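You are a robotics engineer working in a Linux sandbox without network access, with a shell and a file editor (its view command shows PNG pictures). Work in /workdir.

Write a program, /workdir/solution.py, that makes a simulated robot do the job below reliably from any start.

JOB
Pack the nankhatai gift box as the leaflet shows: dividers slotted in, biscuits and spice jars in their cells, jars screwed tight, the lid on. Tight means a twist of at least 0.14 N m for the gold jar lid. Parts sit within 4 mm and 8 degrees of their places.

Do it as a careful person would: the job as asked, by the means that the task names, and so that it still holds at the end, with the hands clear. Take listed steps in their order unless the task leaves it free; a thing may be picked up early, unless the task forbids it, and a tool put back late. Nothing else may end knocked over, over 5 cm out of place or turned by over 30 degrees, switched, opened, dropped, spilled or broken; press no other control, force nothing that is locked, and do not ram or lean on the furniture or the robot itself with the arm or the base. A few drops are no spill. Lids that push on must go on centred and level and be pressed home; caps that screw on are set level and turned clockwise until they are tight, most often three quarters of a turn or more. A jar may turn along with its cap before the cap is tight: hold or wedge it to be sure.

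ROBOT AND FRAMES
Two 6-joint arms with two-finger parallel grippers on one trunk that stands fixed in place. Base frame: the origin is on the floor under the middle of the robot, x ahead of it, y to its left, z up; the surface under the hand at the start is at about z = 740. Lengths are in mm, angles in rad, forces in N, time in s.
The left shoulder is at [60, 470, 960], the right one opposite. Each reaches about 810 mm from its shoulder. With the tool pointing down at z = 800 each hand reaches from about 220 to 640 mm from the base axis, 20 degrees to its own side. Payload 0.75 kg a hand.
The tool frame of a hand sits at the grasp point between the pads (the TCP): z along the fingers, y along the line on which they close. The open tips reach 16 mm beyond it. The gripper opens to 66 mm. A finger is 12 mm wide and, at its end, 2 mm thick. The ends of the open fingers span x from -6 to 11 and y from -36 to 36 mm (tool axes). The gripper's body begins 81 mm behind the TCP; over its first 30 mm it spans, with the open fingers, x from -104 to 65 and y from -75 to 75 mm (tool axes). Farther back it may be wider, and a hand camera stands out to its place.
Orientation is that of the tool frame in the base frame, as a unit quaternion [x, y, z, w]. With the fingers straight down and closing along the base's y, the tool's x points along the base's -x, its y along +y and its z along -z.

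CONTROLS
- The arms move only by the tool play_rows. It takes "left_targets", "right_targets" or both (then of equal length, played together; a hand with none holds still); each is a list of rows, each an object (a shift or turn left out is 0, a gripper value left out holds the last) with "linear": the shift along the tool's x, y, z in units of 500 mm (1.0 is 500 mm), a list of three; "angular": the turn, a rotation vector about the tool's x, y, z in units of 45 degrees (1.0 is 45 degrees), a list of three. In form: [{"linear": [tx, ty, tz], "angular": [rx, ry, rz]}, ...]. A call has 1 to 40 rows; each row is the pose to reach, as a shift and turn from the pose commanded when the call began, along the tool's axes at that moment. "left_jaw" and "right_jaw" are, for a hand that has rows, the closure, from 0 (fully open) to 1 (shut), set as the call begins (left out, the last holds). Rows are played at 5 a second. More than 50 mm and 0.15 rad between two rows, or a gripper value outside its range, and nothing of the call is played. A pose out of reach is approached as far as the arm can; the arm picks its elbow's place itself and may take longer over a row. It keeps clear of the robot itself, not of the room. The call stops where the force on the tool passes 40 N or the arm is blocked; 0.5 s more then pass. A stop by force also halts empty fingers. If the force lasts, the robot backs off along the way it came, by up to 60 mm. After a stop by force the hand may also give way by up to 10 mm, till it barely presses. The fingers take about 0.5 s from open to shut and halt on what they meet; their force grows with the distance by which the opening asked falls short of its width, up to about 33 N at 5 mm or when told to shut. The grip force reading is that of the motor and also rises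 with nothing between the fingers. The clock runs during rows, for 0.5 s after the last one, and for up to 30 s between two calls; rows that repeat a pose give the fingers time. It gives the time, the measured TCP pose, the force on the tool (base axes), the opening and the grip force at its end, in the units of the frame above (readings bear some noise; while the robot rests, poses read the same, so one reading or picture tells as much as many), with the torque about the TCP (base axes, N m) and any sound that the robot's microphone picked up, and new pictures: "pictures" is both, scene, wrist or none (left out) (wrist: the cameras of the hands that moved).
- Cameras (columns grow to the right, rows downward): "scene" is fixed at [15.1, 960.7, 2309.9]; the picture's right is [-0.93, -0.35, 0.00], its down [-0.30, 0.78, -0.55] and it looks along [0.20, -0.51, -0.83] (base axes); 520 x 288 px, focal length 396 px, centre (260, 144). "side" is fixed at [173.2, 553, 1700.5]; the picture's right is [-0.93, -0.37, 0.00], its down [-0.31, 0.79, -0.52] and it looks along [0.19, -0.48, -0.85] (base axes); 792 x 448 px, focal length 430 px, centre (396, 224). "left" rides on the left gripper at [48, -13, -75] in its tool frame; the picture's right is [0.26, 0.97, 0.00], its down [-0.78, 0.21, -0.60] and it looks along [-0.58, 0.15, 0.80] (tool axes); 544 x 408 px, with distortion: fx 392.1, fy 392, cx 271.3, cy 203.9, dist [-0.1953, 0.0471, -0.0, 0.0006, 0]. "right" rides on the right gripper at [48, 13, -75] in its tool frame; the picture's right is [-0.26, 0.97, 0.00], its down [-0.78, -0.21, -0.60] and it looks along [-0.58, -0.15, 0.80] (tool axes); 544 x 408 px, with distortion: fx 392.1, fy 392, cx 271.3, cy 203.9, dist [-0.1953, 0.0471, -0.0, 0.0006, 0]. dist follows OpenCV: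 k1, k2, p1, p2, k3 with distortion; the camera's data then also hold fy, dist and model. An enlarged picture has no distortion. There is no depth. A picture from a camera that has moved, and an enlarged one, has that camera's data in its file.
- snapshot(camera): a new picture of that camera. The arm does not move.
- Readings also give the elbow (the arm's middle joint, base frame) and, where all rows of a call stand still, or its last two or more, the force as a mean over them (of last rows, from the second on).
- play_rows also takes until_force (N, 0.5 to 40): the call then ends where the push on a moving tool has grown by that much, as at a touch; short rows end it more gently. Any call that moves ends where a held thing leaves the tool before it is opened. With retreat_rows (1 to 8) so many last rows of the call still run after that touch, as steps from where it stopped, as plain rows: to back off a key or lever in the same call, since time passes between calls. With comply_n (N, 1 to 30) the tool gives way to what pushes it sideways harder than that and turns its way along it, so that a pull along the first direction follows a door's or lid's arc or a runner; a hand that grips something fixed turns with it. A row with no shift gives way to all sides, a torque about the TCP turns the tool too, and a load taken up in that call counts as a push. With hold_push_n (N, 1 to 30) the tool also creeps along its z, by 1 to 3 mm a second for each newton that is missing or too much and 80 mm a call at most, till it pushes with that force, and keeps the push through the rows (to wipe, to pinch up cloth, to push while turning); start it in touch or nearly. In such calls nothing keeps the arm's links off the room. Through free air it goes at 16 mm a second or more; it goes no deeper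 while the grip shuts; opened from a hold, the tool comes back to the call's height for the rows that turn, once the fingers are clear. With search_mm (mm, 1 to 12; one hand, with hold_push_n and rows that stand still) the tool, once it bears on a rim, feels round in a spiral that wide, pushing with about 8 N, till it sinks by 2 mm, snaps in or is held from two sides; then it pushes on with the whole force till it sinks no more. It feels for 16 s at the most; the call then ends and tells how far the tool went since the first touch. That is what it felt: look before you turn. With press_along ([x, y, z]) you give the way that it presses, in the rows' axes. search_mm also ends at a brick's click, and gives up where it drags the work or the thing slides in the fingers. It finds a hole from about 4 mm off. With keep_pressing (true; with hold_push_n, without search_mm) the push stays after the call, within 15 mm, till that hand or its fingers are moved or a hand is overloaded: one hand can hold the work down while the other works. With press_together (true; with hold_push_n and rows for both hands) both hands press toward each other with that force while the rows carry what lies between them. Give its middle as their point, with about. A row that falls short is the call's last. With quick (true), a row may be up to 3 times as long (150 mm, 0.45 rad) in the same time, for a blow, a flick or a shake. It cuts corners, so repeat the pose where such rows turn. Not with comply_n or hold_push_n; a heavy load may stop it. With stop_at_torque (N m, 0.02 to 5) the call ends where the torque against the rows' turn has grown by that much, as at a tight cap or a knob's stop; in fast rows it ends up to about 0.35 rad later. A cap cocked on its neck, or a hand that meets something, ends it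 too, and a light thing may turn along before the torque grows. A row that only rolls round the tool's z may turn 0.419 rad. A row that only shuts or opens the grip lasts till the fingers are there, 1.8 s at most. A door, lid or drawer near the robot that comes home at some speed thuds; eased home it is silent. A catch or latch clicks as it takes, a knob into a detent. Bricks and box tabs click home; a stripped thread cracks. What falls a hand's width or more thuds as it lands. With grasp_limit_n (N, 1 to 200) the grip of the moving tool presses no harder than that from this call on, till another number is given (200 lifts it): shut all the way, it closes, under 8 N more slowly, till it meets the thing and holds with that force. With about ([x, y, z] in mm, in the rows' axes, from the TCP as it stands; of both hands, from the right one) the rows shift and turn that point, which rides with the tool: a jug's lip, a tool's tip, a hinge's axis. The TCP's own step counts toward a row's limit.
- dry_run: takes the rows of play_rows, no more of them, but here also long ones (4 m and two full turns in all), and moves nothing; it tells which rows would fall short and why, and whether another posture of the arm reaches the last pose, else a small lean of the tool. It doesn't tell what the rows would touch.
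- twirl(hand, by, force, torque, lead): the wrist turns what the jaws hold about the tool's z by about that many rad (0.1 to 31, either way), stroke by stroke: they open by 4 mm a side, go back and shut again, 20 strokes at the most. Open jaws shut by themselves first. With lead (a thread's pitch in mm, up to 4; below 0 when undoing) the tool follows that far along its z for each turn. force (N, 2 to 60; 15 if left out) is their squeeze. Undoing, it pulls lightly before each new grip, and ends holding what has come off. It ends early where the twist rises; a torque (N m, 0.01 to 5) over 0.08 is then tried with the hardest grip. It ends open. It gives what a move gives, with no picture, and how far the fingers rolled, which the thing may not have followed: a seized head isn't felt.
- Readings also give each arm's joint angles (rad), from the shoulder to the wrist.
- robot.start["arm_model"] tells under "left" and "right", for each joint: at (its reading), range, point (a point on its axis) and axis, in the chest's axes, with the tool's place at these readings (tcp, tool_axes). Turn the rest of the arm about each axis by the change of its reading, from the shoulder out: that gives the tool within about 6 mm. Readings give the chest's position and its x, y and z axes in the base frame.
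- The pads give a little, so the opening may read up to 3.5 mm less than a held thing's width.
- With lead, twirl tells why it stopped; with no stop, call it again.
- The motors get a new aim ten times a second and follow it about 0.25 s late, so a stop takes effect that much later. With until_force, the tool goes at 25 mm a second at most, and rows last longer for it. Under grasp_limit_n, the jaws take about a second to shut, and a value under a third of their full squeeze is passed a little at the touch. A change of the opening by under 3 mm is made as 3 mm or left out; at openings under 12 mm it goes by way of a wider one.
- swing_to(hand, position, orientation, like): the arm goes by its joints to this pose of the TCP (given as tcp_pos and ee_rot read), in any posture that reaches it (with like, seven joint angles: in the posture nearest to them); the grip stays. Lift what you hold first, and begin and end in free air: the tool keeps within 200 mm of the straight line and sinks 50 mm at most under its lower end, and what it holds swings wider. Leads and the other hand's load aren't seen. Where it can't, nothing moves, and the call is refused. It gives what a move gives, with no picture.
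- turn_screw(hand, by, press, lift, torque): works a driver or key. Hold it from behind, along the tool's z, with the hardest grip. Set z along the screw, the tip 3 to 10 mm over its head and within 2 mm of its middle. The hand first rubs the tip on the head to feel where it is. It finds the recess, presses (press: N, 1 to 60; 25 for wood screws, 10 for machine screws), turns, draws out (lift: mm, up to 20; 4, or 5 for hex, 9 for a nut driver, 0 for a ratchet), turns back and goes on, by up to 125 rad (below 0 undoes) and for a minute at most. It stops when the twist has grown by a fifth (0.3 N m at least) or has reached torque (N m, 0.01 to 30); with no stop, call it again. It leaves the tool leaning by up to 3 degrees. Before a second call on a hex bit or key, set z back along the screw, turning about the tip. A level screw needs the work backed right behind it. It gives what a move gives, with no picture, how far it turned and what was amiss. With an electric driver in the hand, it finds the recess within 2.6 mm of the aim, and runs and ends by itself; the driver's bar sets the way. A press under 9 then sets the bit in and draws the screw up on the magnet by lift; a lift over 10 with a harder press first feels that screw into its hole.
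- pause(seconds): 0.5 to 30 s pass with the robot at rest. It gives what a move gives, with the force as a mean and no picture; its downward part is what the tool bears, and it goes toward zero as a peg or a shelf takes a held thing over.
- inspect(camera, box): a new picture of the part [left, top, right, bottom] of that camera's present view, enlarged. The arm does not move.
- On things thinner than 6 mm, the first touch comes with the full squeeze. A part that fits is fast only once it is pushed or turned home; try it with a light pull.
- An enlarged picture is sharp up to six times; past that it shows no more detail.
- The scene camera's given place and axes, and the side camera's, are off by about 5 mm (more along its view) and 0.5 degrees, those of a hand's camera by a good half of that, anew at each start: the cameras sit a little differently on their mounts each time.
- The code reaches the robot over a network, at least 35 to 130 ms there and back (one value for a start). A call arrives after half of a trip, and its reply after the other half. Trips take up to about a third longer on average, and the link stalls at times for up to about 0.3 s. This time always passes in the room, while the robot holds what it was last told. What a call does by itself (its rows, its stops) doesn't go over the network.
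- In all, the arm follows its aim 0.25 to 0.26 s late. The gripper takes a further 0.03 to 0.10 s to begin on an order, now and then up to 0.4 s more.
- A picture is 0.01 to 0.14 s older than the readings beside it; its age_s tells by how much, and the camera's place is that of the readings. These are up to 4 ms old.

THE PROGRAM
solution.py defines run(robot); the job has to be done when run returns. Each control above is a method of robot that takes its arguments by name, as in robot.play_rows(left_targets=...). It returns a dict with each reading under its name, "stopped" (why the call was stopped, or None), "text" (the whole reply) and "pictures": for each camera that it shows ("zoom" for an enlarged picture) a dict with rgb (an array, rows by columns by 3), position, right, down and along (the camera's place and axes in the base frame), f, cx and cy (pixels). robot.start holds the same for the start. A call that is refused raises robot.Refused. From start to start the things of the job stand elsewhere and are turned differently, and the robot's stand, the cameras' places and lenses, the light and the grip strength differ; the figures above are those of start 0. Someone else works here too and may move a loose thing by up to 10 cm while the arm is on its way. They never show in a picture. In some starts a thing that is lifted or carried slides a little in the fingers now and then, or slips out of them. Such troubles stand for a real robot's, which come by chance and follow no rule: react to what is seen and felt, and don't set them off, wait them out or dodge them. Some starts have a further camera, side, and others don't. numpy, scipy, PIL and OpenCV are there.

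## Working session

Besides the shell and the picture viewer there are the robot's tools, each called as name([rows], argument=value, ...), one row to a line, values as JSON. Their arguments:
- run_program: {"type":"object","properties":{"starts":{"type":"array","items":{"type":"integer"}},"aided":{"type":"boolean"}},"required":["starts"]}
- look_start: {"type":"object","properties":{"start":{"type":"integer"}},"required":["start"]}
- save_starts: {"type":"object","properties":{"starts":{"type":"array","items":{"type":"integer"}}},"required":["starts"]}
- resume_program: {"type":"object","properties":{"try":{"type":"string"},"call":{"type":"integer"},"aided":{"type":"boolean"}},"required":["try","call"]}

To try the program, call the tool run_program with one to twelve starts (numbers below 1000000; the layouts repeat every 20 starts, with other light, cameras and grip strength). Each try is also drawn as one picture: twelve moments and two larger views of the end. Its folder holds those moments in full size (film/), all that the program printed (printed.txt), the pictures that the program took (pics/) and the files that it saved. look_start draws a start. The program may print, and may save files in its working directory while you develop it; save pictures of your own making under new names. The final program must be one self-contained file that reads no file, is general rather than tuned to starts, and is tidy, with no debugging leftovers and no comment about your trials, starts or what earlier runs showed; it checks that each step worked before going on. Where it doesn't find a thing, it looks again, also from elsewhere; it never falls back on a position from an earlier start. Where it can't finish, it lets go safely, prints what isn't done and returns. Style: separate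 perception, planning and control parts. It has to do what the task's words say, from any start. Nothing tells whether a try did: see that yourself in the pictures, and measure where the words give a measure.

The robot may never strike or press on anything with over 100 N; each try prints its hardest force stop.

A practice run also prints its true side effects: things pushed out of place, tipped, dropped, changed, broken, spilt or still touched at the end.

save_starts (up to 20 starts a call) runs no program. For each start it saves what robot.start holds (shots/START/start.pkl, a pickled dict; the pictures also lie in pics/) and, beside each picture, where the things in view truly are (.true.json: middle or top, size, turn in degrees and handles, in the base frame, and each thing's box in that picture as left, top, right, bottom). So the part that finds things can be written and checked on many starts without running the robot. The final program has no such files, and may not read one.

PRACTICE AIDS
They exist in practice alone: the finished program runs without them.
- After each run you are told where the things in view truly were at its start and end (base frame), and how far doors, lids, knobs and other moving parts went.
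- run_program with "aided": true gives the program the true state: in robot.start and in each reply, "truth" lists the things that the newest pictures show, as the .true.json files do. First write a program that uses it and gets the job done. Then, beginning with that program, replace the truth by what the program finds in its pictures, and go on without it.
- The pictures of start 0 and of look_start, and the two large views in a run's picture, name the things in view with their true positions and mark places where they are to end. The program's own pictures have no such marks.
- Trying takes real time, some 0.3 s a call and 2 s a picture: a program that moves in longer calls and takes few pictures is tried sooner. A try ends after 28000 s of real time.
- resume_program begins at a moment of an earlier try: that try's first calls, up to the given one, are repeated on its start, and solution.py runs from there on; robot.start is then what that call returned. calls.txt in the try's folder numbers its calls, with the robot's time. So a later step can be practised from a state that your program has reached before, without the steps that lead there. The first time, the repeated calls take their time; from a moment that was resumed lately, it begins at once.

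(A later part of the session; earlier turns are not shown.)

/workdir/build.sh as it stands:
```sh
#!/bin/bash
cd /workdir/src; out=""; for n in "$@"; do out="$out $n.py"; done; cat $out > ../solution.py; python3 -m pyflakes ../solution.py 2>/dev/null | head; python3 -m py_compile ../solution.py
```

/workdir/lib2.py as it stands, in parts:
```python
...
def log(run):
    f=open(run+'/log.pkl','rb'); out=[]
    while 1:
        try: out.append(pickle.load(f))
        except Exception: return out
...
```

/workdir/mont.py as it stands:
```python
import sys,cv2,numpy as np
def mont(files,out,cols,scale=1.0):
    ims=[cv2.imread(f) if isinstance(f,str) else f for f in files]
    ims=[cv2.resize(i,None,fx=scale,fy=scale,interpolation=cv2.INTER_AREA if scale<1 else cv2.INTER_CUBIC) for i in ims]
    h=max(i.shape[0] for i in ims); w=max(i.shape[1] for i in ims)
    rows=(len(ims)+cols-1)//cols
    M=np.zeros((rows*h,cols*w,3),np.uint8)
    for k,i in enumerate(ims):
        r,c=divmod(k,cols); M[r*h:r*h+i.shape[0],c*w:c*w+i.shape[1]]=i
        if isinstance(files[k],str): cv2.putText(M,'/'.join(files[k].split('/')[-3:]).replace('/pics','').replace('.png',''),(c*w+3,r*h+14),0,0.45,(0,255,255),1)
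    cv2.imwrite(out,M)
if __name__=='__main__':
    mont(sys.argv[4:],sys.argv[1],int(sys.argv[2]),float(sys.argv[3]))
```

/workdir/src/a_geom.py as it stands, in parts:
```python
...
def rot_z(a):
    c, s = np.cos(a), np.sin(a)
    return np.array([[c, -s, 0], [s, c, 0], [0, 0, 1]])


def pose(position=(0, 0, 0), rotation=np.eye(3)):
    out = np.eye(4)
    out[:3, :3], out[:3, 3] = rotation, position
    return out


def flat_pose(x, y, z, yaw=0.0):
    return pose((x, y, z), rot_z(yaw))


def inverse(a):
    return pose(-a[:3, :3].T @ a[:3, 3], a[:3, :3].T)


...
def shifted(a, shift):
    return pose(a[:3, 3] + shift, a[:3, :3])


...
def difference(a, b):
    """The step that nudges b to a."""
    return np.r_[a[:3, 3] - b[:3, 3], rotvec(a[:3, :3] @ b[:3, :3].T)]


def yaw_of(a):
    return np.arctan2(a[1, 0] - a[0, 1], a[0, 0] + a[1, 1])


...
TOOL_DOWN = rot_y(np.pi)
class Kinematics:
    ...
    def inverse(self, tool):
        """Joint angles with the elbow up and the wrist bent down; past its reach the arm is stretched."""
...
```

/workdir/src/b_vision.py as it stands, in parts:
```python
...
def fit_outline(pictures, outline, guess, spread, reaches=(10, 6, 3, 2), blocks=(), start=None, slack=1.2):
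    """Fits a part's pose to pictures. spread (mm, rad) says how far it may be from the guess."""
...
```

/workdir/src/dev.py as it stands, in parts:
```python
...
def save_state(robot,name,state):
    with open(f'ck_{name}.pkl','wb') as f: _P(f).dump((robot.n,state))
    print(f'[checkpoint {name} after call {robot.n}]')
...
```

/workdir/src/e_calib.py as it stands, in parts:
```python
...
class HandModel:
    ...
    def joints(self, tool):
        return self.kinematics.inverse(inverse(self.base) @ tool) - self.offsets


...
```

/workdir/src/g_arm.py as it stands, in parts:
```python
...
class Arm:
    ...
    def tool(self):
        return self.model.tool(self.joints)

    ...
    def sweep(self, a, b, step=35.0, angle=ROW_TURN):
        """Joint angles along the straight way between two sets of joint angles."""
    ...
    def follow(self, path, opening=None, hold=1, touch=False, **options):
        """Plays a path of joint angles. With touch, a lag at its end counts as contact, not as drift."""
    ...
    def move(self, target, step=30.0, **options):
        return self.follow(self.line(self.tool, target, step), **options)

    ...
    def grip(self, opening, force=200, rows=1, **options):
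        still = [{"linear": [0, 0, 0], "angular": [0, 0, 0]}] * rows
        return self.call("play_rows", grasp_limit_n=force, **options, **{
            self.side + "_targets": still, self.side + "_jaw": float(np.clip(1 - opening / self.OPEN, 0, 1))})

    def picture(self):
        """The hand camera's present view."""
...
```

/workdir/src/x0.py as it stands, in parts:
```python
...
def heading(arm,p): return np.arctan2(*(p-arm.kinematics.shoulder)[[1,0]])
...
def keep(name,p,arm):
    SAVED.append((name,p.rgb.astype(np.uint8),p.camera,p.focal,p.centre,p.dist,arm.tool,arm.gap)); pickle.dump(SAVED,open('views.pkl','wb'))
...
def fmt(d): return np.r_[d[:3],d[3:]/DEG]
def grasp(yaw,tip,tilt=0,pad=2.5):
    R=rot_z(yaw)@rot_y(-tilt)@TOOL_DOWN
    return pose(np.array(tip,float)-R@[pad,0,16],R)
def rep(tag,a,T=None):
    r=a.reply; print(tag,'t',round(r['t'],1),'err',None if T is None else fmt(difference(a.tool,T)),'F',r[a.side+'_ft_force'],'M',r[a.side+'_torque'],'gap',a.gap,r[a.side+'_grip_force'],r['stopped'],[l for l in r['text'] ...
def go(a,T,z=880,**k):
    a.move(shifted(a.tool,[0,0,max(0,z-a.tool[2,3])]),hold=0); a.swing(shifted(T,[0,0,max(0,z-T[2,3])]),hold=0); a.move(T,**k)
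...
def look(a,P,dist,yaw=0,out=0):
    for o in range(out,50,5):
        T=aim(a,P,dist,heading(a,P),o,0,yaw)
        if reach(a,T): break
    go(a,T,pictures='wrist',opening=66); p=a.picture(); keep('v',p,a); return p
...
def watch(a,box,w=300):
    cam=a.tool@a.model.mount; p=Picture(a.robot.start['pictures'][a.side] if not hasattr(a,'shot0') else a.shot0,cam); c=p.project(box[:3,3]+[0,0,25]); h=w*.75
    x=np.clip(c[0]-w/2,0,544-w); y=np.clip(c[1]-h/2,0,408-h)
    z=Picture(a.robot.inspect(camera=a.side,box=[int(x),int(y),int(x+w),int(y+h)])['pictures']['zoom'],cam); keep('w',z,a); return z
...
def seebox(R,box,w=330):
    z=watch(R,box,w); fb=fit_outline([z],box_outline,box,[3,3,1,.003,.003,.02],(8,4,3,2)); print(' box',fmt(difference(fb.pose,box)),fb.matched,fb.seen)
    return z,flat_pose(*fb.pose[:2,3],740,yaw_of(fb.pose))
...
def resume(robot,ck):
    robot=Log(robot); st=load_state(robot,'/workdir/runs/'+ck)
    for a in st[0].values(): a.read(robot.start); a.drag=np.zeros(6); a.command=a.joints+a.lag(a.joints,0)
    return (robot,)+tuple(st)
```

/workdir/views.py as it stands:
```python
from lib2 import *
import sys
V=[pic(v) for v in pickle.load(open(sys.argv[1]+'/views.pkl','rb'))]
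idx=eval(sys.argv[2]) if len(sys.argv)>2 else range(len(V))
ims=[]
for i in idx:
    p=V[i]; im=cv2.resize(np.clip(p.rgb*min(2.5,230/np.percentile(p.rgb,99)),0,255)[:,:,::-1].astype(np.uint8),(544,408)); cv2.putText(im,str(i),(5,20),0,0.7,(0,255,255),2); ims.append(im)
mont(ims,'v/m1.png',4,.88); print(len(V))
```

```bash
cd /workdir; cat runs/014_start0/printed.txt | cut -c1-420; python3 views.py runs/014_start0; ls runs/014_start0 runs/014_start0/film
```

```text
jar [-0.64  0.46  0.1   0.02 -0.03 -0.06] 66 70
cap [-1.1   1.35  0.62 -0.01 -0.08 -0.  ] 38 48
gripped t 323.2 err [-0.29  0.17 -0.75 -0.03 -0.23  0.17] F [1.6, 0.1, 2.2] M [0.0, 0.25, 0.04] gap 41.4 11.6 None []
 in hand [-0.17  0.13  1.5  -0.07  0.62  0.  ] 34 36
down 55 t 330.7 err [ 0.1   0.28 -0.25  0.26 -0.07 -0.06] F [1.2, -0.7, 3.0] M [0.12, 0.19, 0.0] gap 41.4 12.8 None []
down 47 t 331.9 err [-0.84 -0.36 -0.39 -0.17 -0.1  -0.13] F [0.3, -0.5, 2.9] M [0.18, 0.11, -0.01] gap 41.4 12.5 None []
down 42 t 333.1 err [-0.27  0.27  0.18 -0.03  0.22  0.11] F [-3.9, 4.6, 2.4] M [0.18, 0.08, -0.04] gap 41.4 12.8 None []
down 38 t 334.4 err [ 0.22  0.74 -0.39  0.17  0.13  0.2 ] F [-0.2, 1.3, 2.7] M [0.14, 0.15, 0.0] gap 41.4 12.1 None []
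down 34 t 335.4 err [ 0.87 -0.72  3.23 -0.14 -0.23  0.33] F [-0.4, 1.1, 8.2] M [0.18, 0.14, 0.0] gap 41.4 12.4 None []
[checkpoint cap0 after call 141]
twirl t 390.2 err [   1.16   -1.72  -18.91    1.65    0.28 -149.61] F [-2.0, 2.8, 0.9] M [-0.16, -0.09, 0.02] gap 65.9 0.0 the twist at the wrist rose to the torque asked for ['fingers rolled: 2.95', 'strokes: 4', 'stopped: the twist at the wrist rose to the torque asked for']
jar [-1.13 -5.28  0.12  0.02 -0.02 -2.66] 64 70
cap [-3.16  0.03  0.7  -0.01 -0.09  0.  ] 35 48
gripped t 414.6 err [-1.26  0.74 -1.19  0.28 -0.05 -0.11] F [-2.7, 1.5, 3.9] M [-0.11, -0.23, -0.01] gap 40.5 12.1 None []
 in hand [-0.   -0.38  1.72  0.29  0.38  0.  ] 34 34
down 55 t 421.8 err [-0.22 -0.35 -0.4  -0.06 -0.18  0.06] F [1.4, -1.6, 2.8] M [0.26, 0.07, -0.08] gap 40.5 12.4 None []
down 47 t 423.1 err [-0.85  0.18 -0.12  0.2   0.09 -0.03] F [0.9, -3.0, 2.5] M [0.22, 0.07, -0.03] gap 40.5 12.0 None []
down 42 t 424.3 err [ 0.42  0.77  0.09  0.14  0.   -0.06] F [0.6, -1.0, 3.1] M [0.25, 0.1, -0.03] gap 40.5 12.9 None []
down 38 t 425.5 err [ 0.39  0.98 -0.42  0.19  0.11 -0.08] F [-1.1, 3.3, 3.3] M [0.18, 0.16, -0.03] gap 40.5 12.6 None []
down 34 t 426.6 err [ 1.06 -0.35  3.09 -0.07 -0.14 -0.04] F [1.4, 0.2, 8.0] M [0.2, 0.06, -0.04] gap 40.5 12.4 None []
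twirl t 490.9 err [  -1.53   -1.26  -16.97    1.52    3.92 -178.21] F [2.9, -3.2, 1.5] M [0.16, 0.26, 0.02] gap 65.9 0.1 None ['fingers rolled: 2.67', 'strokes: 5']
jar [ 0.26 -3.96  0.03  0.   -0.   -1.71] 25 70
cap [-0.    2.03  0.62 -0.05 -0.07  0.  ] 34 48
gripped t 515.8 err [ 0.05  0.39 -0.65 -0.15 -0.01  0.06] F [-0.4, 1.6, 2.6] M [-0.22, -0.14, 0.02] gap 40.7 13.0 None []
 in hand [-0.29  0.54  1.17 -0.4  -0.3   0.  ] 35 35
down 55 t 523.4 err [ 0.96  0.33 -1.22 -0.05 -0.08  0.03] F [2.5, -5.3, 2.1] M [0.23, 0.09, -0.02] gap 40.7 12.6 None []
down 47 t 524.6 err [ 0.46  1.15 -1.1   0.04 -0.13  0.05] F [3.7, -4.3, 2.2] M [0.26, 0.06, -0.03] gap 40.7 12.7 None []
down 42 t 525.8 err [ 0.84 -0.54  3.58 -0.06 -0.07  0.08] F [-5.7, 9.1, 1.8] M [0.21, 0.09, -0.02] gap 40.7 13.0 None []
twirl t 556.8 err [ -10.22   -4.16  -17.96    1.58    1.52 -178.32] F [4.9, -6.9, -0.1] M [0.23, 0.19, 0.04] gap 54.6 16.3 the arm has no room for the strokes ['fingers rolled: 2.862', 'strokes: 5', 'stopped: the arm has no room for the strokes']
 box [ 4.24  1.02 -0.22 -0.01 -0.04 -3.85] 143 373
[checkpoint caps after call 201]
19
runs/014_start0:
calls.txt
ck_cap0.pkl
ck_caps.pkl
film
film.png
log.pkl
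pics
printed.txt
solution.py
views.pkl

runs/014_start0/film:
00_0s.png
01_28s.png
02_51s.png
03_84s.png
04_106s.png
05_133s.png
06_159s.png
07_197s.png
08_245s.png
09_304s.png
10_411s.png
11_572s.png
```

View /workdir/v/m1.png

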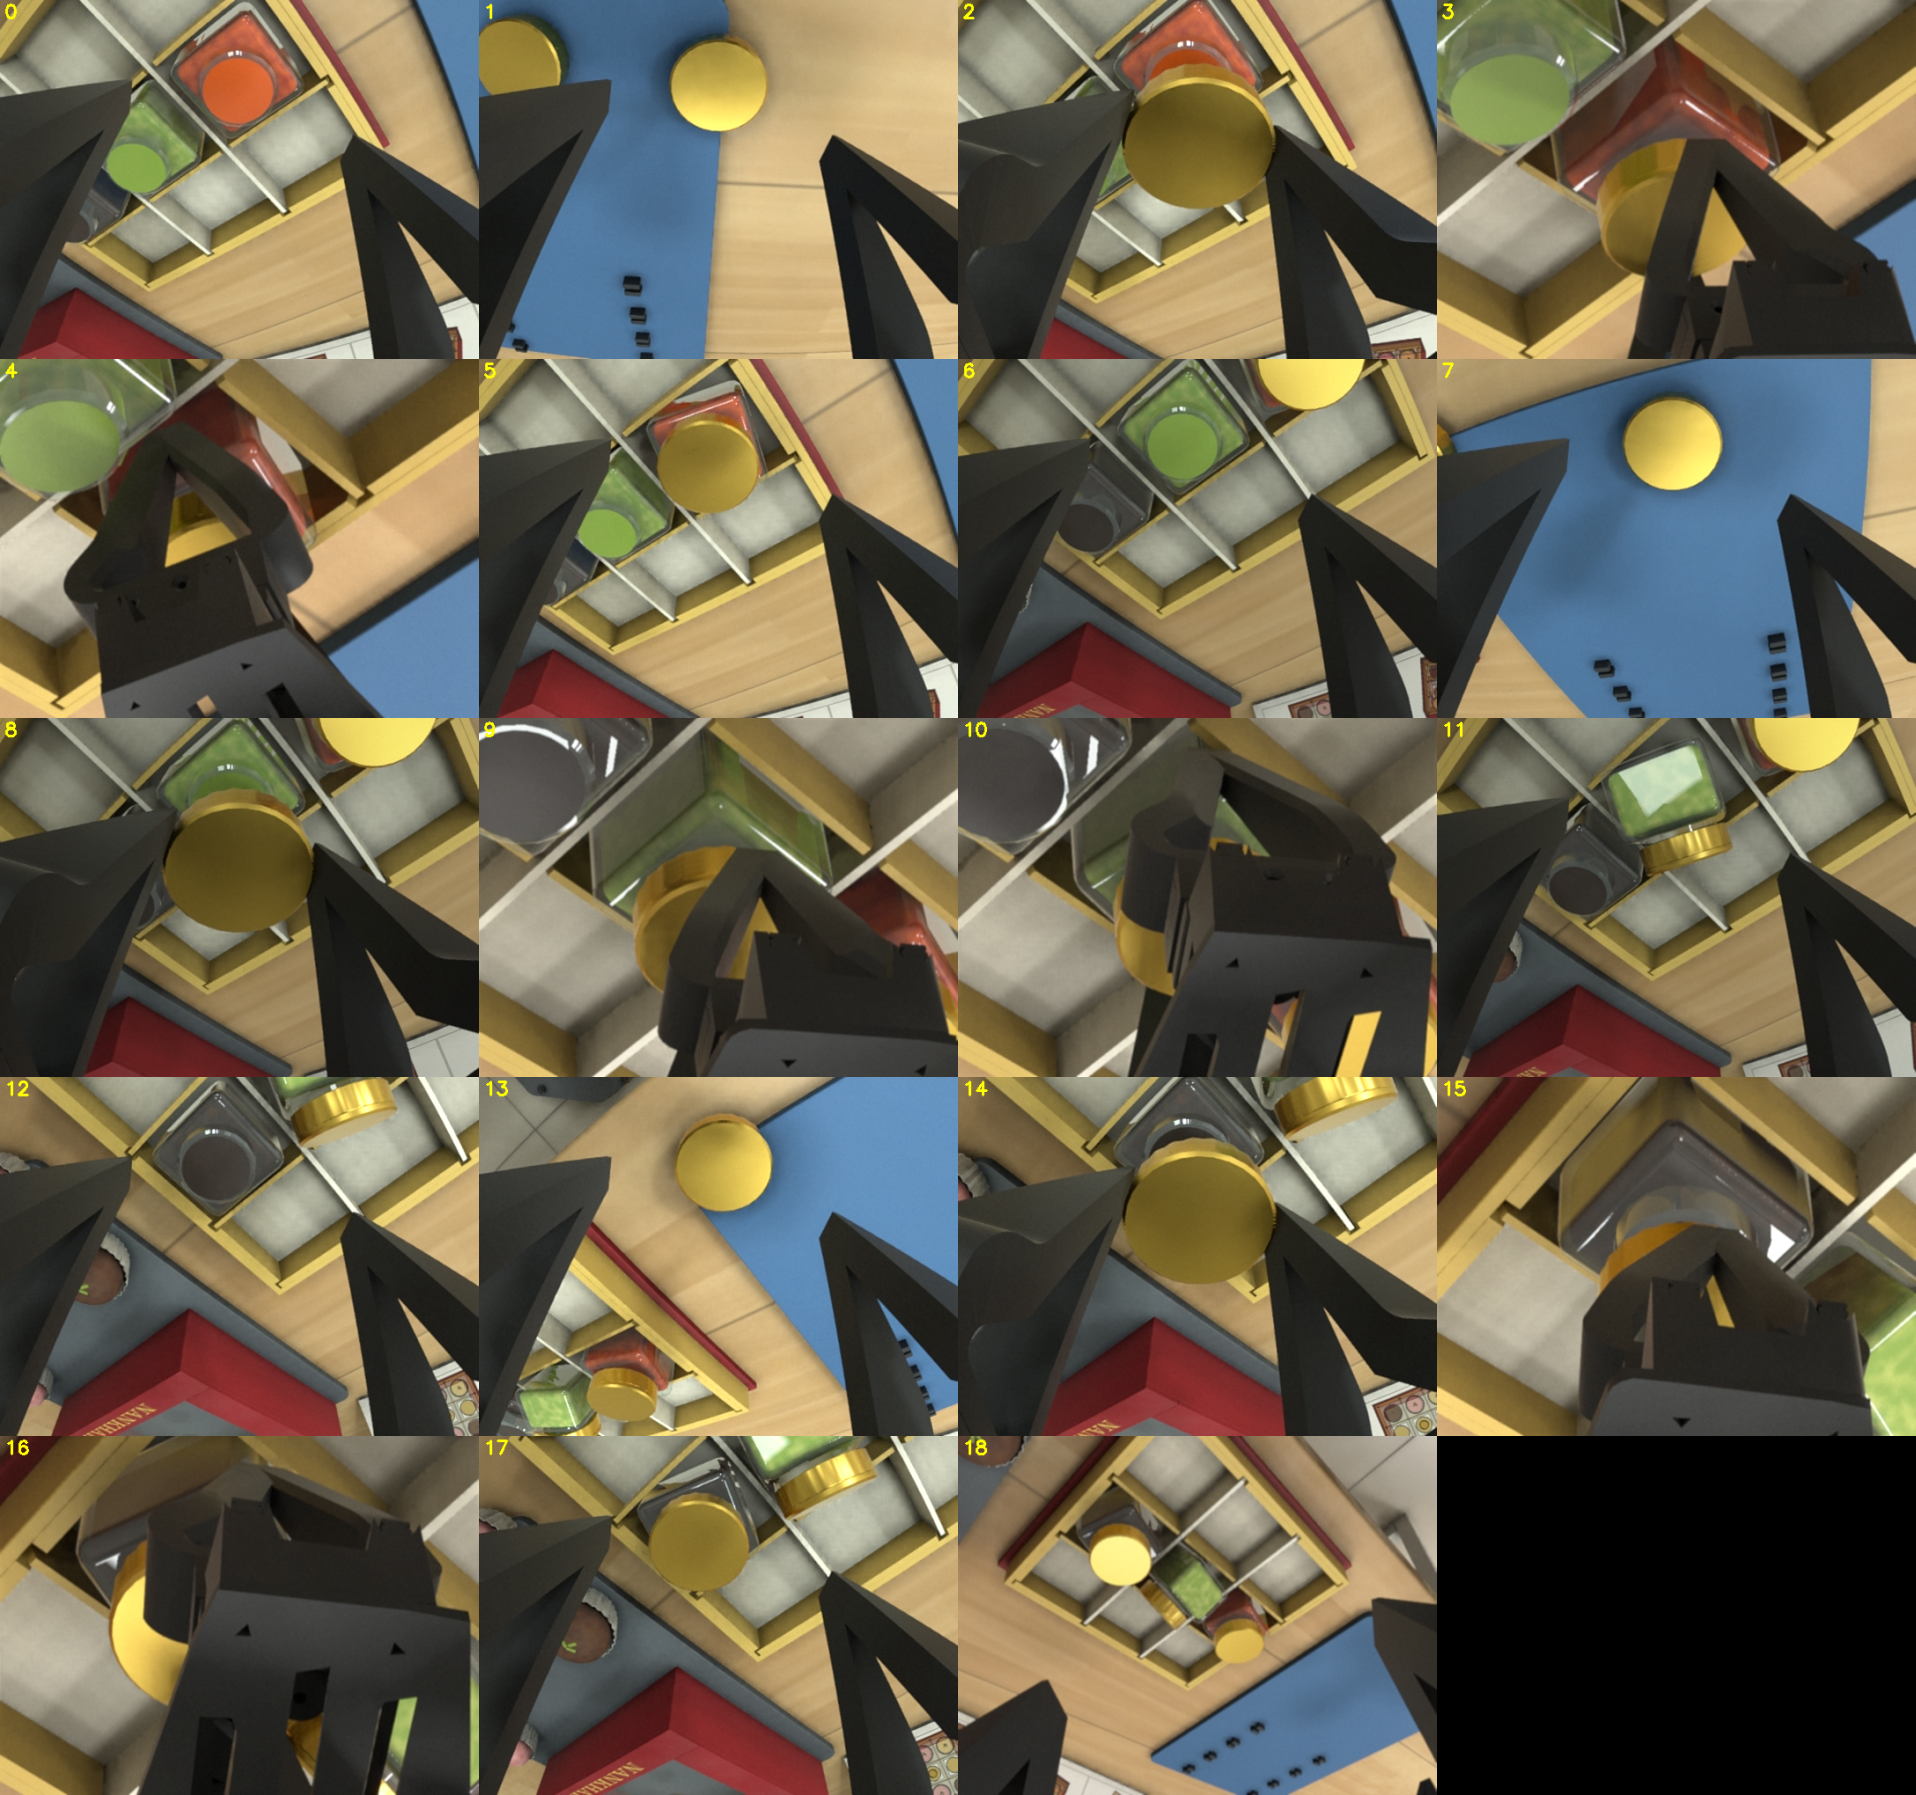

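```bash
cd /workdir; cat > src/x6.py <<'EOF'
def run(robot):
    robot,A,cal,T0,box=resume(robot,'014_start0/ck_cap0.pkl'); L,R=A['left'],A['right']
    T=L.tool; z0=T[2,3]; print('sense',L.kinematics.sense,L.joints, T[:3,3])
    L.move(shifted(T,[0,0,15]),step=5)
    q=L.joints.copy(); s=L.kinematics.sense; q[5]=-s*2.95
    L.follow(L.sweep(L.joints,q))
    U=L.tool; U=flat_pose(T[0,3]-.8,T[1,3]+.7,z0+5,yaw_of(U@TOOL_DOWN))@TOOL_DOWN
    L.move(U,step=5); rep('over',L,U)
    U=shifted(U,[0,0,-9]); L.move(U,step=3,touch=True); rep('down',L,U)
    for k in range(1,20):
        V=shifted(U,[0,0,-.3*k*3/6.28])@pose((0,0,0),rot_z(.3*k))
        L.follow([L.model.joints(V)],touch=True,hold=2); rep('turn %.1f z %.1f'%(.3*k,L.tool[2,3]-z0),L,V)
        if k%4==0: watch(R,shifted(L.tool,[0,0,-35]),200)
        if abs(L.reply['left_torque'][2])>.45: break
    z,box=seebox(R,box)
    L.grip(52); L.move(shifted(L.tool,[0,0,90]))
    p=look(L,shifted(T,[0,0,-10])[:3,3],150)
EOF
./build.sh a_geom b_vision c_parts e_calib g_arm dev x0 x6
```

```text
(no output)
```

resume_program(try="014_start0", call=141)

```text
start 0: the program crashed; ended at 267 s after 2 calls; force stops 0; side effects: none; picture: runs/015_start0/film.png
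truly, at the start (base frame, mm): gift box middle [434.0, 25.0, 753.0], turned -77.0 degrees; long divider middle [480.0, 300.0, 758.0], turned -90.0 degrees; long divider middle [520.0, 300.0, 758.0], turned -90.0 degrees; short divider middle [560.0, 300.0, 758.0], turned -90.0 degrees; short divider middle [600.0, 300.0, 758.0], turned -90.0 degrees; square saffron jar middle [415.0, 373.0, 770.0], turned -23.0 degrees; square pistachio jar middle [429.0, 249.0, 770.0], turned -77.0 degrees; square clove jar middle [518.0, 474.0, 762.0], turned 68.0 degrees; cardamom biscuit case middle [315.0, -338.0, 764.0], turned 177.0 degrees; rose biscuit case middle [288.0, -155.0, 764.0], turned -90.0 degrees; cocoa biscuit case middle [375.0, -438.0, 756.0], turned -171.0 degrees; cocoa biscuit case middle [360.0, -158.0, 764.0], turned 47.0 degrees; rose biscuit case middle [387.0, -337.0, 764.0], turned -90.0 degrees; cardamom biscuit case middle [317.0, -255.0, 764.0], turned -90.0 degrees; gift box lid middle [532.0, -255.0, 786.0], turned -90.0 degrees; gold jar lid middle [328.0, 417.0, 754.0], turned -39.0 degrees
truly, at the end (base frame, mm): gift box middle [365.0, 25.0, 753.0], turned -89.0 degrees; long divider middle [394.0, 26.0, 756.0], turned -88.0 degrees; long divider middle [336.0, 25.0, 756.0], turned -88.0 degrees; short divider middle [366.0, -6.0, 756.0], turned 1.0 degrees; short divider middle [364.0, 57.0, 756.0], turned 1.0 degrees; square saffron jar middle [363.0, 88.0, 768.0], turned -89.0 degrees; square pistachio jar middle [429.0, 249.0, 770.0], turned -77.0 degrees; square clove jar middle [518.0, 474.0, 762.0], turned 68.0 degrees; cardamom biscuit case middle [315.0, -338.0, 764.0], turned 177.0 degrees; rose biscuit case middle [288.0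, -155.0, 764.0], turned -90.0 degrees; cocoa biscuit case middle [375.0, -438.0, 756.0], turned -171.0 degrees; cocoa biscuit case middle [360.0, -158.0, 764.0], turned 47.0 degrees; rose biscuit case middle [387.0, -337.0, 764.0], turned -90.0 degrees; cardamom biscuit case middle [317.0, -255.0, 764.0], turned -90.0 degrees; gift box lid middle [532.0, -255.0, 786.0], turned -90.0 degrees; gold jar lid middle [328.0, 417.0, 754.0], turned -39.0 degrees
sense -1.0 [0.52 0.35 1.71 0.05 1.08 0.04] [424.06 252.2  879.09]
Traceback (most recent call last):
  File "solution.py", line 759, in run
    U=L.tool; U=flat_pose(T[0,3]-.8,T[1,3]+.7,z0+5,yaw_of(U@TOOL_DOWN))@TOOL_DOWN
                                                          ~^~~~~~~~~~
ValueError: matmul: Input operand 1 has a mismatch in its core dimension 0, with gufunc signature (n?,k),(k,m?)->(n?,m?) (size 3 is different from 4)
```

```bash
cd /workdir; grep -n twirl runs/014_start0/calls.txt | cut -c1-200; head -3 runs/014_start0/calls.txt | cut -c1-200; sed -i 's/yaw_of(U@TOOL_DOWN))@TOOL_DOWN/yaw_of(U@pose(rotation=TOOL_DOWN)))@pose(rotation=TOOL_DOWN)/' src/x6.py; ./build.sh a_geom b_vision c_parts e_calib g_arm dev x0 x6
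```

```text
192:192 390.2 s twirl
218:218 490.9 s twirl
242:242 556.8 s twirl
1 2.9 s play_rows
2 5.5 s play_rows
3 7.2 s play_rows
```

resume_program(try="014_start0", call=191)

```text
start 0: the program ran to its end; ended at 396 s after 34 calls; force stops 0; side effects: none; picture: runs/016_start0/film.png
truly, at the start (base frame, mm): gift box middle [434.0, 25.0, 753.0], turned -77.0 degrees; long divider middle [480.0, 300.0, 758.0], turned -90.0 degrees; long divider middle [520.0, 300.0, 758.0], turned -90.0 degrees; short divider middle [560.0, 300.0, 758.0], turned -90.0 degrees; short divider middle [600.0, 300.0, 758.0], turned -90.0 degrees; square saffron jar middle [415.0, 373.0, 770.0], turned -23.0 degrees; square pistachio jar middle [429.0, 249.0, 770.0], turned -77.0 degrees; square clove jar middle [518.0, 474.0, 762.0], turned 68.0 degrees; cardamom biscuit case middle [315.0, -338.0, 764.0], turned 177.0 degrees; rose biscuit case middle [288.0, -155.0, 764.0], turned -90.0 degrees; cocoa biscuit case middle [375.0, -438.0, 756.0], turned -171.0 degrees; cocoa biscuit case middle [360.0, -158.0, 764.0], turned 47.0 degrees; rose biscuit case middle [387.0, -337.0, 764.0], turned -90.0 degrees; cardamom biscuit case middle [317.0, -255.0, 764.0], turned -90.0 degrees; gift box lid middle [532.0, -255.0, 786.0], turned -90.0 degrees; gold jar lid middle [328.0, 417.0, 754.0], turned -39.0 degrees
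truly, at the end (base frame, mm): gift box middle [446.0, 47.0, 753.0], turned -65.0 degrees; long divider middle [472.0, 59.0, 756.0], turned -65.0 degrees; long divider middle [419.0, 34.0, 756.0], turned -65.0 degrees; short divider middle [459.0, 18.0, 756.0], turned 25.0 degrees; short divider middle [433.0, 74.0, 756.0], turned 25.0 degrees; square saffron jar middle [427.0, 98.0, 768.0], turned -65.0 degrees; square pistachio jar middle [441.0, 47.0, 768.0], turned -155.0 degrees; square clove jar middle [470.0, -10.0, 768.0], turned 25.0 degrees; cardamom biscuit case middle [315.0, -338.0, 764.0], turned 177.0 degrees; rose biscuit case middle [288.0, -155.0, 764.0], turned -90.0 degrees; cocoa biscuit case middle [375.0, -438.0, 756.0], turned -171.0 degrees; cocoa biscuit case middle [360.0, -158.0, 764.0], turned 47.0 degrees; rose biscuit case middle [387.0, -337.0, 764.0], turned -90.0 degrees; cardamom biscuit case middle [317.0, -255.0, 764.0], turned -90.0 degrees; gift box lid middle [532.0, -255.0, 786.0], turned -90.0 degrees; gold jar lid middle [427.0, 98.0, 790.0], turned -52.0 degrees
t 348.4 err [ 3.98  6.48 -3.17  0.65  0.09  0.73] F [-3.4, 0.3, -2.7] M [-0.24, -0.1, 0.07] gap 0.0 25.5 None []
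turn 0.9 z -7.1 t 350.0 err [ 4.08  6.58 -2.62  0.67  0.09  0.68] F [-2.4, -1.0, -2.0] M [-0.02, -0.01, 0.05] gap 0.0 25.9 None []
turn 1.2 z -6.5 t 351.6 err [ 4.33  5.38 -1.91  0.31  0.05  0.64] F [-1.6, 0.6, -2.2] M [0.02, 0.03, 0.03] gap 0.0 25.0 None []
turn 1.5 z -6.1 t 353.4 err [ 4.63  5.17 -1.37  0.24 -0.02  0.77] F [-2.5, 0.4, 0.2] M [0.04, -0.01, 0.01] gap 0.0 26.1 None []
turn 1.8 z -5.9 t 355.0 err [ 5.34  5.86 -1.    0.34 -0.09  0.67] F [-2.0, 0.0, -1.0] M [-0.24, -0.18, 0.08] gap 0.0 25.7 None []
turn 2.1 z -5.8 t 356.6 err [ 6.64  6.77 -0.76  0.29 -0.09  0.99] F [2.0, -4.7, -0.4] M [0.18, 0.14, 0.02] gap 0.0 25.6 None []
turn 2.4 z -5.5 t 358.3 err [ 8.03  7.13 -0.38  0.26 -0.34  0.82] F [0.8, -2.9, -0.2] M [0.15, 0.01, -0.04] gap 0.0 25.4 None []
turn 2.7 z -7.9 t 360.1 err [ 7.96  8.47 -2.64  0.63 -0.05  0.97] F [-3.5, 2.2, 3.1] M [-0.11, -0.09, 0.06] gap 0.0 25.5 None []
turn 3.0 z -7.8 t 361.7 err [ 7.87  8.67 -2.39  0.66 -0.1   1.25] F [3.3, -5.5, -1.3] M [0.11, 0.17, 0.07] gap 0.0 26.1 None []
turn 3.3 z -7.5 t 363.3 err [ 8.76  9.16 -1.94  0.57 -0.15  1.28] F [-3.8, 3.2, -0.6] M [-0.21, -0.16, 0.05] gap 0.0 25.6 None []
turn 3.6 z -7.2 t 364.9 err [ 8.96  9.05 -1.49  0.58 -0.21  1.42] F [0.0, -0.1, -1.7] M [0.01, 0.06, 0.05] gap 0.0 25.6 None []
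turn 3.9 z -7.1 t 366.7 err [ 9.66  9.16 -1.25  0.56 -0.22  1.4 ] F [0.8, -2.6, -0.8] M [0.16, 0.2, 0.03] gap 0.0 26.0 None []
turn 4.2 z -6.9 t 368.4 err [10.32  8.53 -0.91  0.29 -0.39  1.12] F [4.0, -4.8, -1.1] M [0.17, 0.21, 0.05] gap 0.0 26.3 None []
turn 4.5 z -7.2 t 370.0 err [ 9.74  9.86 -1.07  0.44 -0.17  1.33] F [0.6, -1.3, -0.9] M [-0.03, -0.12, 0.0] gap 0.0 26.2 None []
turn 4.8 z -7.2 t 371.6 err [10.06 10.66 -0.91  0.56 -0.19  1.88] F [3.2, -4.5, -0.3] M [0.15, 0.14, 0.06] gap 0.0 25.7 None []
turn 5.1 z -7.1 t 373.4 err [11.12 10.54 -0.64  0.89 -0.98  3.43] F [-0.7, 1.9, 0.1] M [-0.11, -0.01, 0.06] gap 0.0 26.5 None ['left hand out of reach, approached as far as the arm can: row 5 (row 5: joint 6 at its end (1 is at the shoulder); short by 3.0 mm and 0.035 rad)']
turn 5.4 z -14.0 t 383.7 err [ 7.37  9.99 -7.41  1.64 -0.41  2.45] F [-3.1, 3.9, 0.5] M [-0.14, -0.23, -0.04] gap 0.0 26.1 None []
turn 5.7 z -11.9 t 385.4 err [ 8.45  9.23 -5.14  1.35 -0.85  2.67] F [5.4, -6.0, -4.7] M [0.07, 0.08, 0.01] gap 0.0 25.7 None []
 box [ 3.9  -4.67 -0.74 -0.08 -0.01  0.75] 24 365
```

```bash
cd /workdir; head -8 runs/016_start0/printed.txt | cut -c1-300; python3 views.py runs/016_start0; python3 - <<'EOF'
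from lib2 import *
L=log('runs/016_start0')
for n,kw,r in L[:9]:
    print(n,{k:(v if 'targets' not in k else len(v)) for k,v in kw.items()},r['left_tcp_pos'],r['left_finger_gap'],r['left_joint angles'],r['left_ft_force'],r['stopped'])
EOF
```

```text
sense -1.0 [0.88 0.65 1.48 0.05 1.   0.04] [362.78  88.5  801.78]
over t 343.3 err [-10.75  -8.15  -2.87  -0.19   0.67  -1.2 ] F [-5.8, -2.0, 11.7] M [0.05, -0.06, 0.01] gap 0.0 26.3 None []
down t 345.1 err [ 1.97  3.55 -3.26  0.54 -0.05  0.17] F [0.3, -6.0, 8.0] M [0.18, 0.14, -0.01] gap 0.0 25.8 None []
turn 0.3 z -8.1 t 346.7 err [ 3.24  4.75 -3.92  0.44 -0.06  0.51] F [2.8, -6.3, -1.5] M [0.11, 0.03, -0.02] gap 0.0 25.9 None []
turn 0.6 z -7.5 t 348.4 err [ 3.98  6.48 -3.17  0.65  0.09  0.73] F [-3.4, 0.3, -2.7] M [-0.24, -0.1, 0.07] gap 0.0 25.5 None []
turn 0.9 z -7.1 t 350.0 err [ 4.08  6.58 -2.62  0.67  0.09  0.68] F [-2.4, -1.0, -2.0] M [-0.02, -0.01, 0.05] gap 0.0 25.9 None []
turn 1.2 z -6.5 t 351.6 err [ 4.33  5.38 -1.91  0.31  0.05  0.64] F [-1.6, 0.6, -2.2] M [0.02, 0.03, 0.03] gap 0.0 25.0 None []
turn 1.5 z -6.1 t 353.4 err [ 4.63  5.17 -1.37  0.24 -0.02  0.77] F [-2.5, 0.4, 0.2] M [0.04, -0.01, 0.01] gap 0.0 26.1 None []
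6
start {} [362.6, 89.5, 803.4] 41.4 [0.88, 0.653, 0.0, 1.477, 0.056, 1.002, 0.035] [0.0, 1.0, 8.3] None
play_rows {'left_targets': 4} [359.3, 92.9, 806.0] 41.4 [0.88, 0.648, 0.0, 1.477, 0.058, 1.03, 0.026] [1.1, -2.0, -5.7] None
play_rows {'left_targets': 28} [354.6, 83.4, 812.8] 10.1 [0.897, 0.639, 0.0, 1.468, 0.063, 1.03, 2.007] [0.4, -0.9, 0.4] stopped in row 19 (left hand): the held thing left the tool; the commanded pose is now the measured one
play_rows {'left_targets': 4} [351.0, 81.9, 805.7] 0.0 [0.902, 0.653, 0.0, 1.468, 0.07, 1.023, 1.988] [-5.8, -2.0, 11.7] None
play_rows {'left_targets': 6} [363.7, 93.7, 796.1] 0.0 [0.874, 0.668, 0.0, 1.477, 0.049, 1.002, 1.995] [0.3, -6.0, 8.0] None
play_rows {'left_targets': 5} [365.0, 94.9, 795.3] 0.0 [0.869, 0.668, 0.0, 1.48, 0.052, 0.998, 1.695] [2.8, -6.3, -1.5] None
play_rows {'left_targets': 5} [365.7, 96.6, 795.9] 0.0 [0.867, 0.667, 0.0, 1.48, 0.051, 1.004, 1.398] [-3.4, 0.3, -2.7] None
play_rows {'left_targets': 5} [365.8, 96.7, 796.3] 0.0 [0.867, 0.667, 0.0, 1.478, 0.051, 1.005, 1.096] [-2.4, -1.0, -2.0] None
play_rows {'left_targets': 5} [366.1, 95.5, 796.9] 0.0 [0.867, 0.667, 0.0, 1.478, 0.054, 1.004, 0.791] [-1.6, 0.6, -2.2] None
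```

View /workdir/runs/016_start0/film.png

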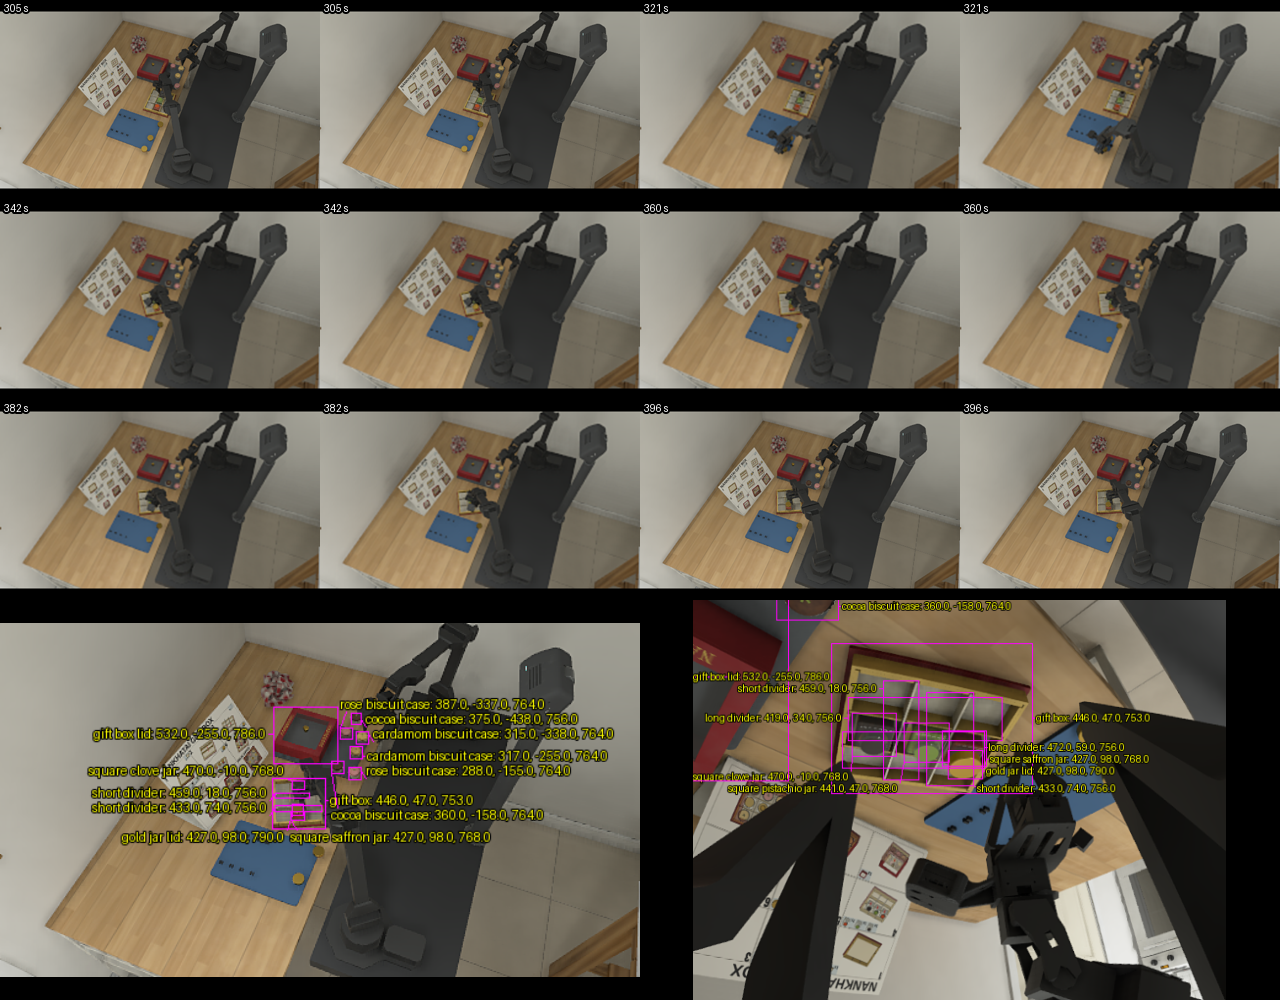

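```bash
cd /workdir; cat > src/x6.py <<'EOF'
DOWN=pose(rotation=TOOL_DOWN)
def run(robot):
    robot,A,cal,T0,box=resume(robot,'013_start0/ck_div.pkl'); L,R=A['left'],A['right']
    L.move(shifted(L.tool,[0,0,90]))
    for k,(cx,cy) in enumerate(((328,417),(322,329),(292,203))):
        x=(-62.5,0,62.5)[k]
        go(L,pose([330,300,900],TOOL_DOWN)); z,box=seebox(R,box)
        J=box@flat_pose(x,0,6.3); p=look(L,J[:3,3]+[0,0,40],150)
        f=fit_outline([p],jar_outline,J,[3,3,.3,.003,.003,.05],(12,6,3,2)); print('jar',fmt(difference(f.pose,J)),f.matched,f.seen); J=f.pose
        P=flat_pose(cx,cy,748); p=look(L,P[:3,3]+[0,0,12],150)
        f=fit_outline([p],cap_outline,P,[10,10,.5,.005,.005,.02],(40,20,8,4,2)); print('cap',fmt(difference(f.pose,P)),f.matched,f.seen)
        P=flat_pose(*f.pose[:2,3],748,heading(L,P[:3,3])); G=grasp(0,(0,0,2),pad=0); T=P@G
        go(L,shifted(T,[0,0,30]),opening=60); L.move(T,step=8); L.grip(0,(12,20,30)[k]); rep('gripped',L,T); held=inverse(L.tool)@P; held[1,3]=0
        S=flat_pose(*J[:2,3],746.3,heading(L,J[:3,3])+2.9); T=shifted(S,[0,0,70])@inverse(held)
        go(L,T,z=880,pictures='wrist'); p=L.picture(); keep('own',p,L)
        f=fit_outline([p],cap_outline,L.tool@held,[2,2,2,.03,.03,.03],(12,6,3,2)); print(' in hand',fmt(difference(f.pose,L.tool@held)),f.matched,f.seen,L.joints)
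        for h in (55,47,41,35):
            T=shifted(S,[0,0,h])@inverse(held); L.move(T,step=4,touch=h<45); rep('down %d'%h,L,T)
        z0=L.tool[2,3]; U=T
        if k==0: save_state(robot,'cap0',(A,cal,T0,box))
        hi=0
        for j in range(1,20):
            V=shifted(U,[0,0,-.3*j*3/6.28])@pose((0,0,0),rot_z(.3*j))
            L.follow([L.model.joints(V)],touch=True,hold=2); rep('turn %.1f z %.1f'%(.3*j,L.tool[2,3]-z0),L,V)
            if j%6==0: watch(R,shifted(L.tool,[0,0,-35]),200)
            hi+=abs(L.reply['left_torque'][2])>.17
            if abs(L.reply['left_torque'][2])>.4 or hi>3 or L.reply['stopped']: break
        L.grip(52); L.move(shifted(L.tool,[0,0,90]))
        p=look(L,J[:3,3]+[0,0,40],150)
    go(L,pose([330,300,900],TOOL_DOWN)); z,box=seebox(R,box)
EOF
./build.sh a_geom b_vision c_parts e_calib g_arm dev x0 x6
```

```text
(no output)
```

resume_program(try="013_start0", call=170)

```text
start 0: the program ran to its end; ended at 544 s after 152 calls; force stops 0; side effects: none; picture: runs/017_start0/film.png
truly, at the start (base frame, mm): gift box middle [434.0, 25.0, 753.0], turned -77.0 degrees; long divider middle [480.0, 300.0, 758.0], turned -90.0 degrees; long divider middle [520.0, 300.0, 758.0], turned -90.0 degrees; short divider middle [560.0, 300.0, 758.0], turned -90.0 degrees; short divider middle [600.0, 300.0, 758.0], turned -90.0 degrees; square saffron jar middle [415.0, 373.0, 770.0], turned -23.0 degrees; square pistachio jar middle [429.0, 249.0, 770.0], turned -77.0 degrees; square clove jar middle [518.0, 474.0, 762.0], turned 68.0 degrees; cardamom biscuit case middle [315.0, -338.0, 764.0], turned 177.0 degrees; rose biscuit case middle [288.0, -155.0, 764.0], turned -90.0 degrees; cocoa biscuit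 case middle [375.0, -438.0, 756.0], turned -171.0 degrees; cocoa biscuit case middle [360.0, -158.0, 764.0], turned 47.0 degrees; rose biscuit case middle [387.0, -337.0, 764.0], turned -90.0 degrees; cardamom biscuit case middle [317.0, -255.0, 764.0], turned -90.0 degrees; gift box lid middle [532.0, -255.0, 786.0], turned -90.0 degrees; gold jar lid middle [328.0, 417.0, 754.0], turned -39.0 degrees
truly, at the end (base frame, mm): gift box middle [364.0, 25.0, 753.0], turned -89.0 degrees; long divider middle [394.0, 25.0, 756.0], turned -89.0 degrees; long divider middle [335.0, 25.0, 756.0], turned -89.0 degrees; short divider middle [365.0, -7.0, 756.0], turned 1.0 degrees; short divider middle [364.0, 56.0, 756.0], turned 0.0 degrees; square saffron jar middle [364.0, 90.0, 768.0], turned -105.0 degrees; square pistachio jar middle [364.0, 24.0, 768.0], turned 162.0 degrees; square clove jar middle [365.0, -38.0, 768.0], turned -18.0 degrees; cardamom biscuit case middle [315.0, -338.0, 764.0], turned 177.0 degrees; rose biscuit case middle [288.0, -155.0, 764.0], turned -90.0 degrees; cocoa biscuit case middle [375.0, -438.0, 756.0], turned -171.0 degrees; cocoa biscuit case middle [360.0, -158.0, 764.0], turned 47.0 degrees; rose biscuit case middle [387.0, -337.0, 764.0], turned -90.0 degrees; cardamom biscuit case middle [317.0, -255.0, 764.0], turned -90.0 degrees; gift box lid middle [532.0, -255.0, 786.0], turned -90.0 degrees; gold jar lid middle [364.0, 90.0, 788.0], turned 138.0 degrees

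turn 0.3 z -0.4 t 498.3 err [ 1.17 -1.21  2.2  -0.3  -0.01  0.21] F [7.7, -10.1, 8.1] M [0.3, 0.07, 0.02] gap 40.3 33.1 None []
turn 0.6 z 0.1 t 499.9 err [ 0.39 -0.54  2.8  -0.24 -0.27  0.07] F [12.0, -17.7, -3.1] M [0.26, 0.07, 0.03] gap 40.3 33.3 None []
turn 0.9 z -0.2 t 501.5 err [ 1.09 -0.63  2.63 -0.2  -0.17  0.51] F [-7.5, 13.2, 3.7] M [-0.11, -0.09, 0.05] gap 40.3 32.4 None []
turn 1.2 z -0.5 t 503.1 err [ 1.47 -0.92  2.44 -0.39 -0.11  0.55] F [7.6, -10.8, 8.5] M [0.27, 0.15, 0.0] gap 40.3 33.3 None []
turn 1.5 z -0.6 t 504.8 err [ 1.57 -1.14  2.51 -0.4  -0.26  0.45] F [-0.7, 4.1, 6.0] M [0.09, 0.0, -0.01] gap 40.3 33.2 None []
turn 1.8 z -0.7 t 506.4 err [ 1.59 -0.72  2.55 -0.16 -0.09  0.26] F [2.1, -1.6, 5.4] M [0.08, 0.03, 0.03] gap 40.3 32.9 None []
turn 2.1 z 0.4 t 508.2 err [ 1.68 -0.23  3.79 -0.28 -0.14  0.46] F [7.6, -12.5, -3.3] M [0.21, 0.15, 0.0] gap 40.3 33.0 None []
turn 2.4 z -1.2 t 509.8 err [ 1.48 -0.33  2.35 -0.26 -0.26  0.45] F [-1.5, 4.4, 6.0] M [-0.11, -0.11, 0.05] gap 40.3 32.9 None []
turn 2.7 z -1.3 t 511.5 err [ 1.08 -0.5   2.43 -0.23  0.14  0.58] F [-7.0, 12.3, 4.1] M [-0.28, -0.17, 0.05] gap 40.3 33.1 None []
turn 3.0 z -1.3 t 513.1 err [ 0.78 -0.84  2.54 -0.26 -0.29  0.4 ] F [8.7, -14.6, 2.9] M [0.16, 0.29, 0.03] gap 40.3 32.6 None []
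turn 3.3 z -1.4 t 514.7 err [ 0.39 -0.62  2.57 -0.15 -0.13  0.28] F [-8.7, 13.1, 4.9] M [-0.27, -0.15, 0.07] gap 40.3 32.4 None []
turn 3.6 z -2.0 t 516.4 err [ 0.28 -0.92  2.1  -0.2  -0.1   0.18] F [6.6, -8.5, 10.6] M [0.22, 0.21, 0.05] gap 40.3 32.2 None []
turn 3.9 z -2.1 t 518.1 err [-0.01 -1.02  2.14 -0.14 -0.04  0.79] F [2.2, -3.9, 6.5] M [0.03, 0.19, 0.01] gap 40.3 32.3 None []
turn 4.2 z -2.2 t 519.8 err [-0.51 -1.22  2.19 -0.14 -0.08  0.66] F [1.5, -3.8, 7.6] M [0.25, 0.23, 0.05] gap 40.1 32.6 None []
turn 4.5 z -2.3 t 521.4 err [-0.72 -1.12  2.23 -0.17 -0.07  0.4 ] F [0.9, -2.0, 5.9] M [0.18, 0.21, 0.03] gap 40.1 32.1 None []
turn 4.8 z -2.4 t 523.0 err [-0.71 -1.12  2.28 -0.12 -0.09  0.53] F [-3.4, 5.0, 4.5] M [-0.02, 0.03, 0.07] gap 40.1 32.4 None []
turn 5.1 z -2.6 t 524.7 err [-0.71 -1.23  2.24 -0.11 -0.19  0.47] F [2.2, -5.1, 7.1] M [0.15, 0.15, 0.03] gap 40.1 32.7 None []
turn 5.4 z -2.7 t 526.3 err [-0.51 -1.22  2.27 -0.13 -0.11  0.51] F [-1.5, -0.1, 5.8] M [0.02, 0.1, 0.02] gap 40.1 31.9 None []
turn 5.7 z -3.1 t 528.1 err [-0.13 -1.12  2.09 -0.3  -0.04  0.34] F [2.2, -5.3, 7.4] M [0.13, 0.24, 0.02] gap 40.1 32.3 None []
 box [ 0.06 -0.22 -0.21  0.04 -0.04 -0.05] 276 367
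```

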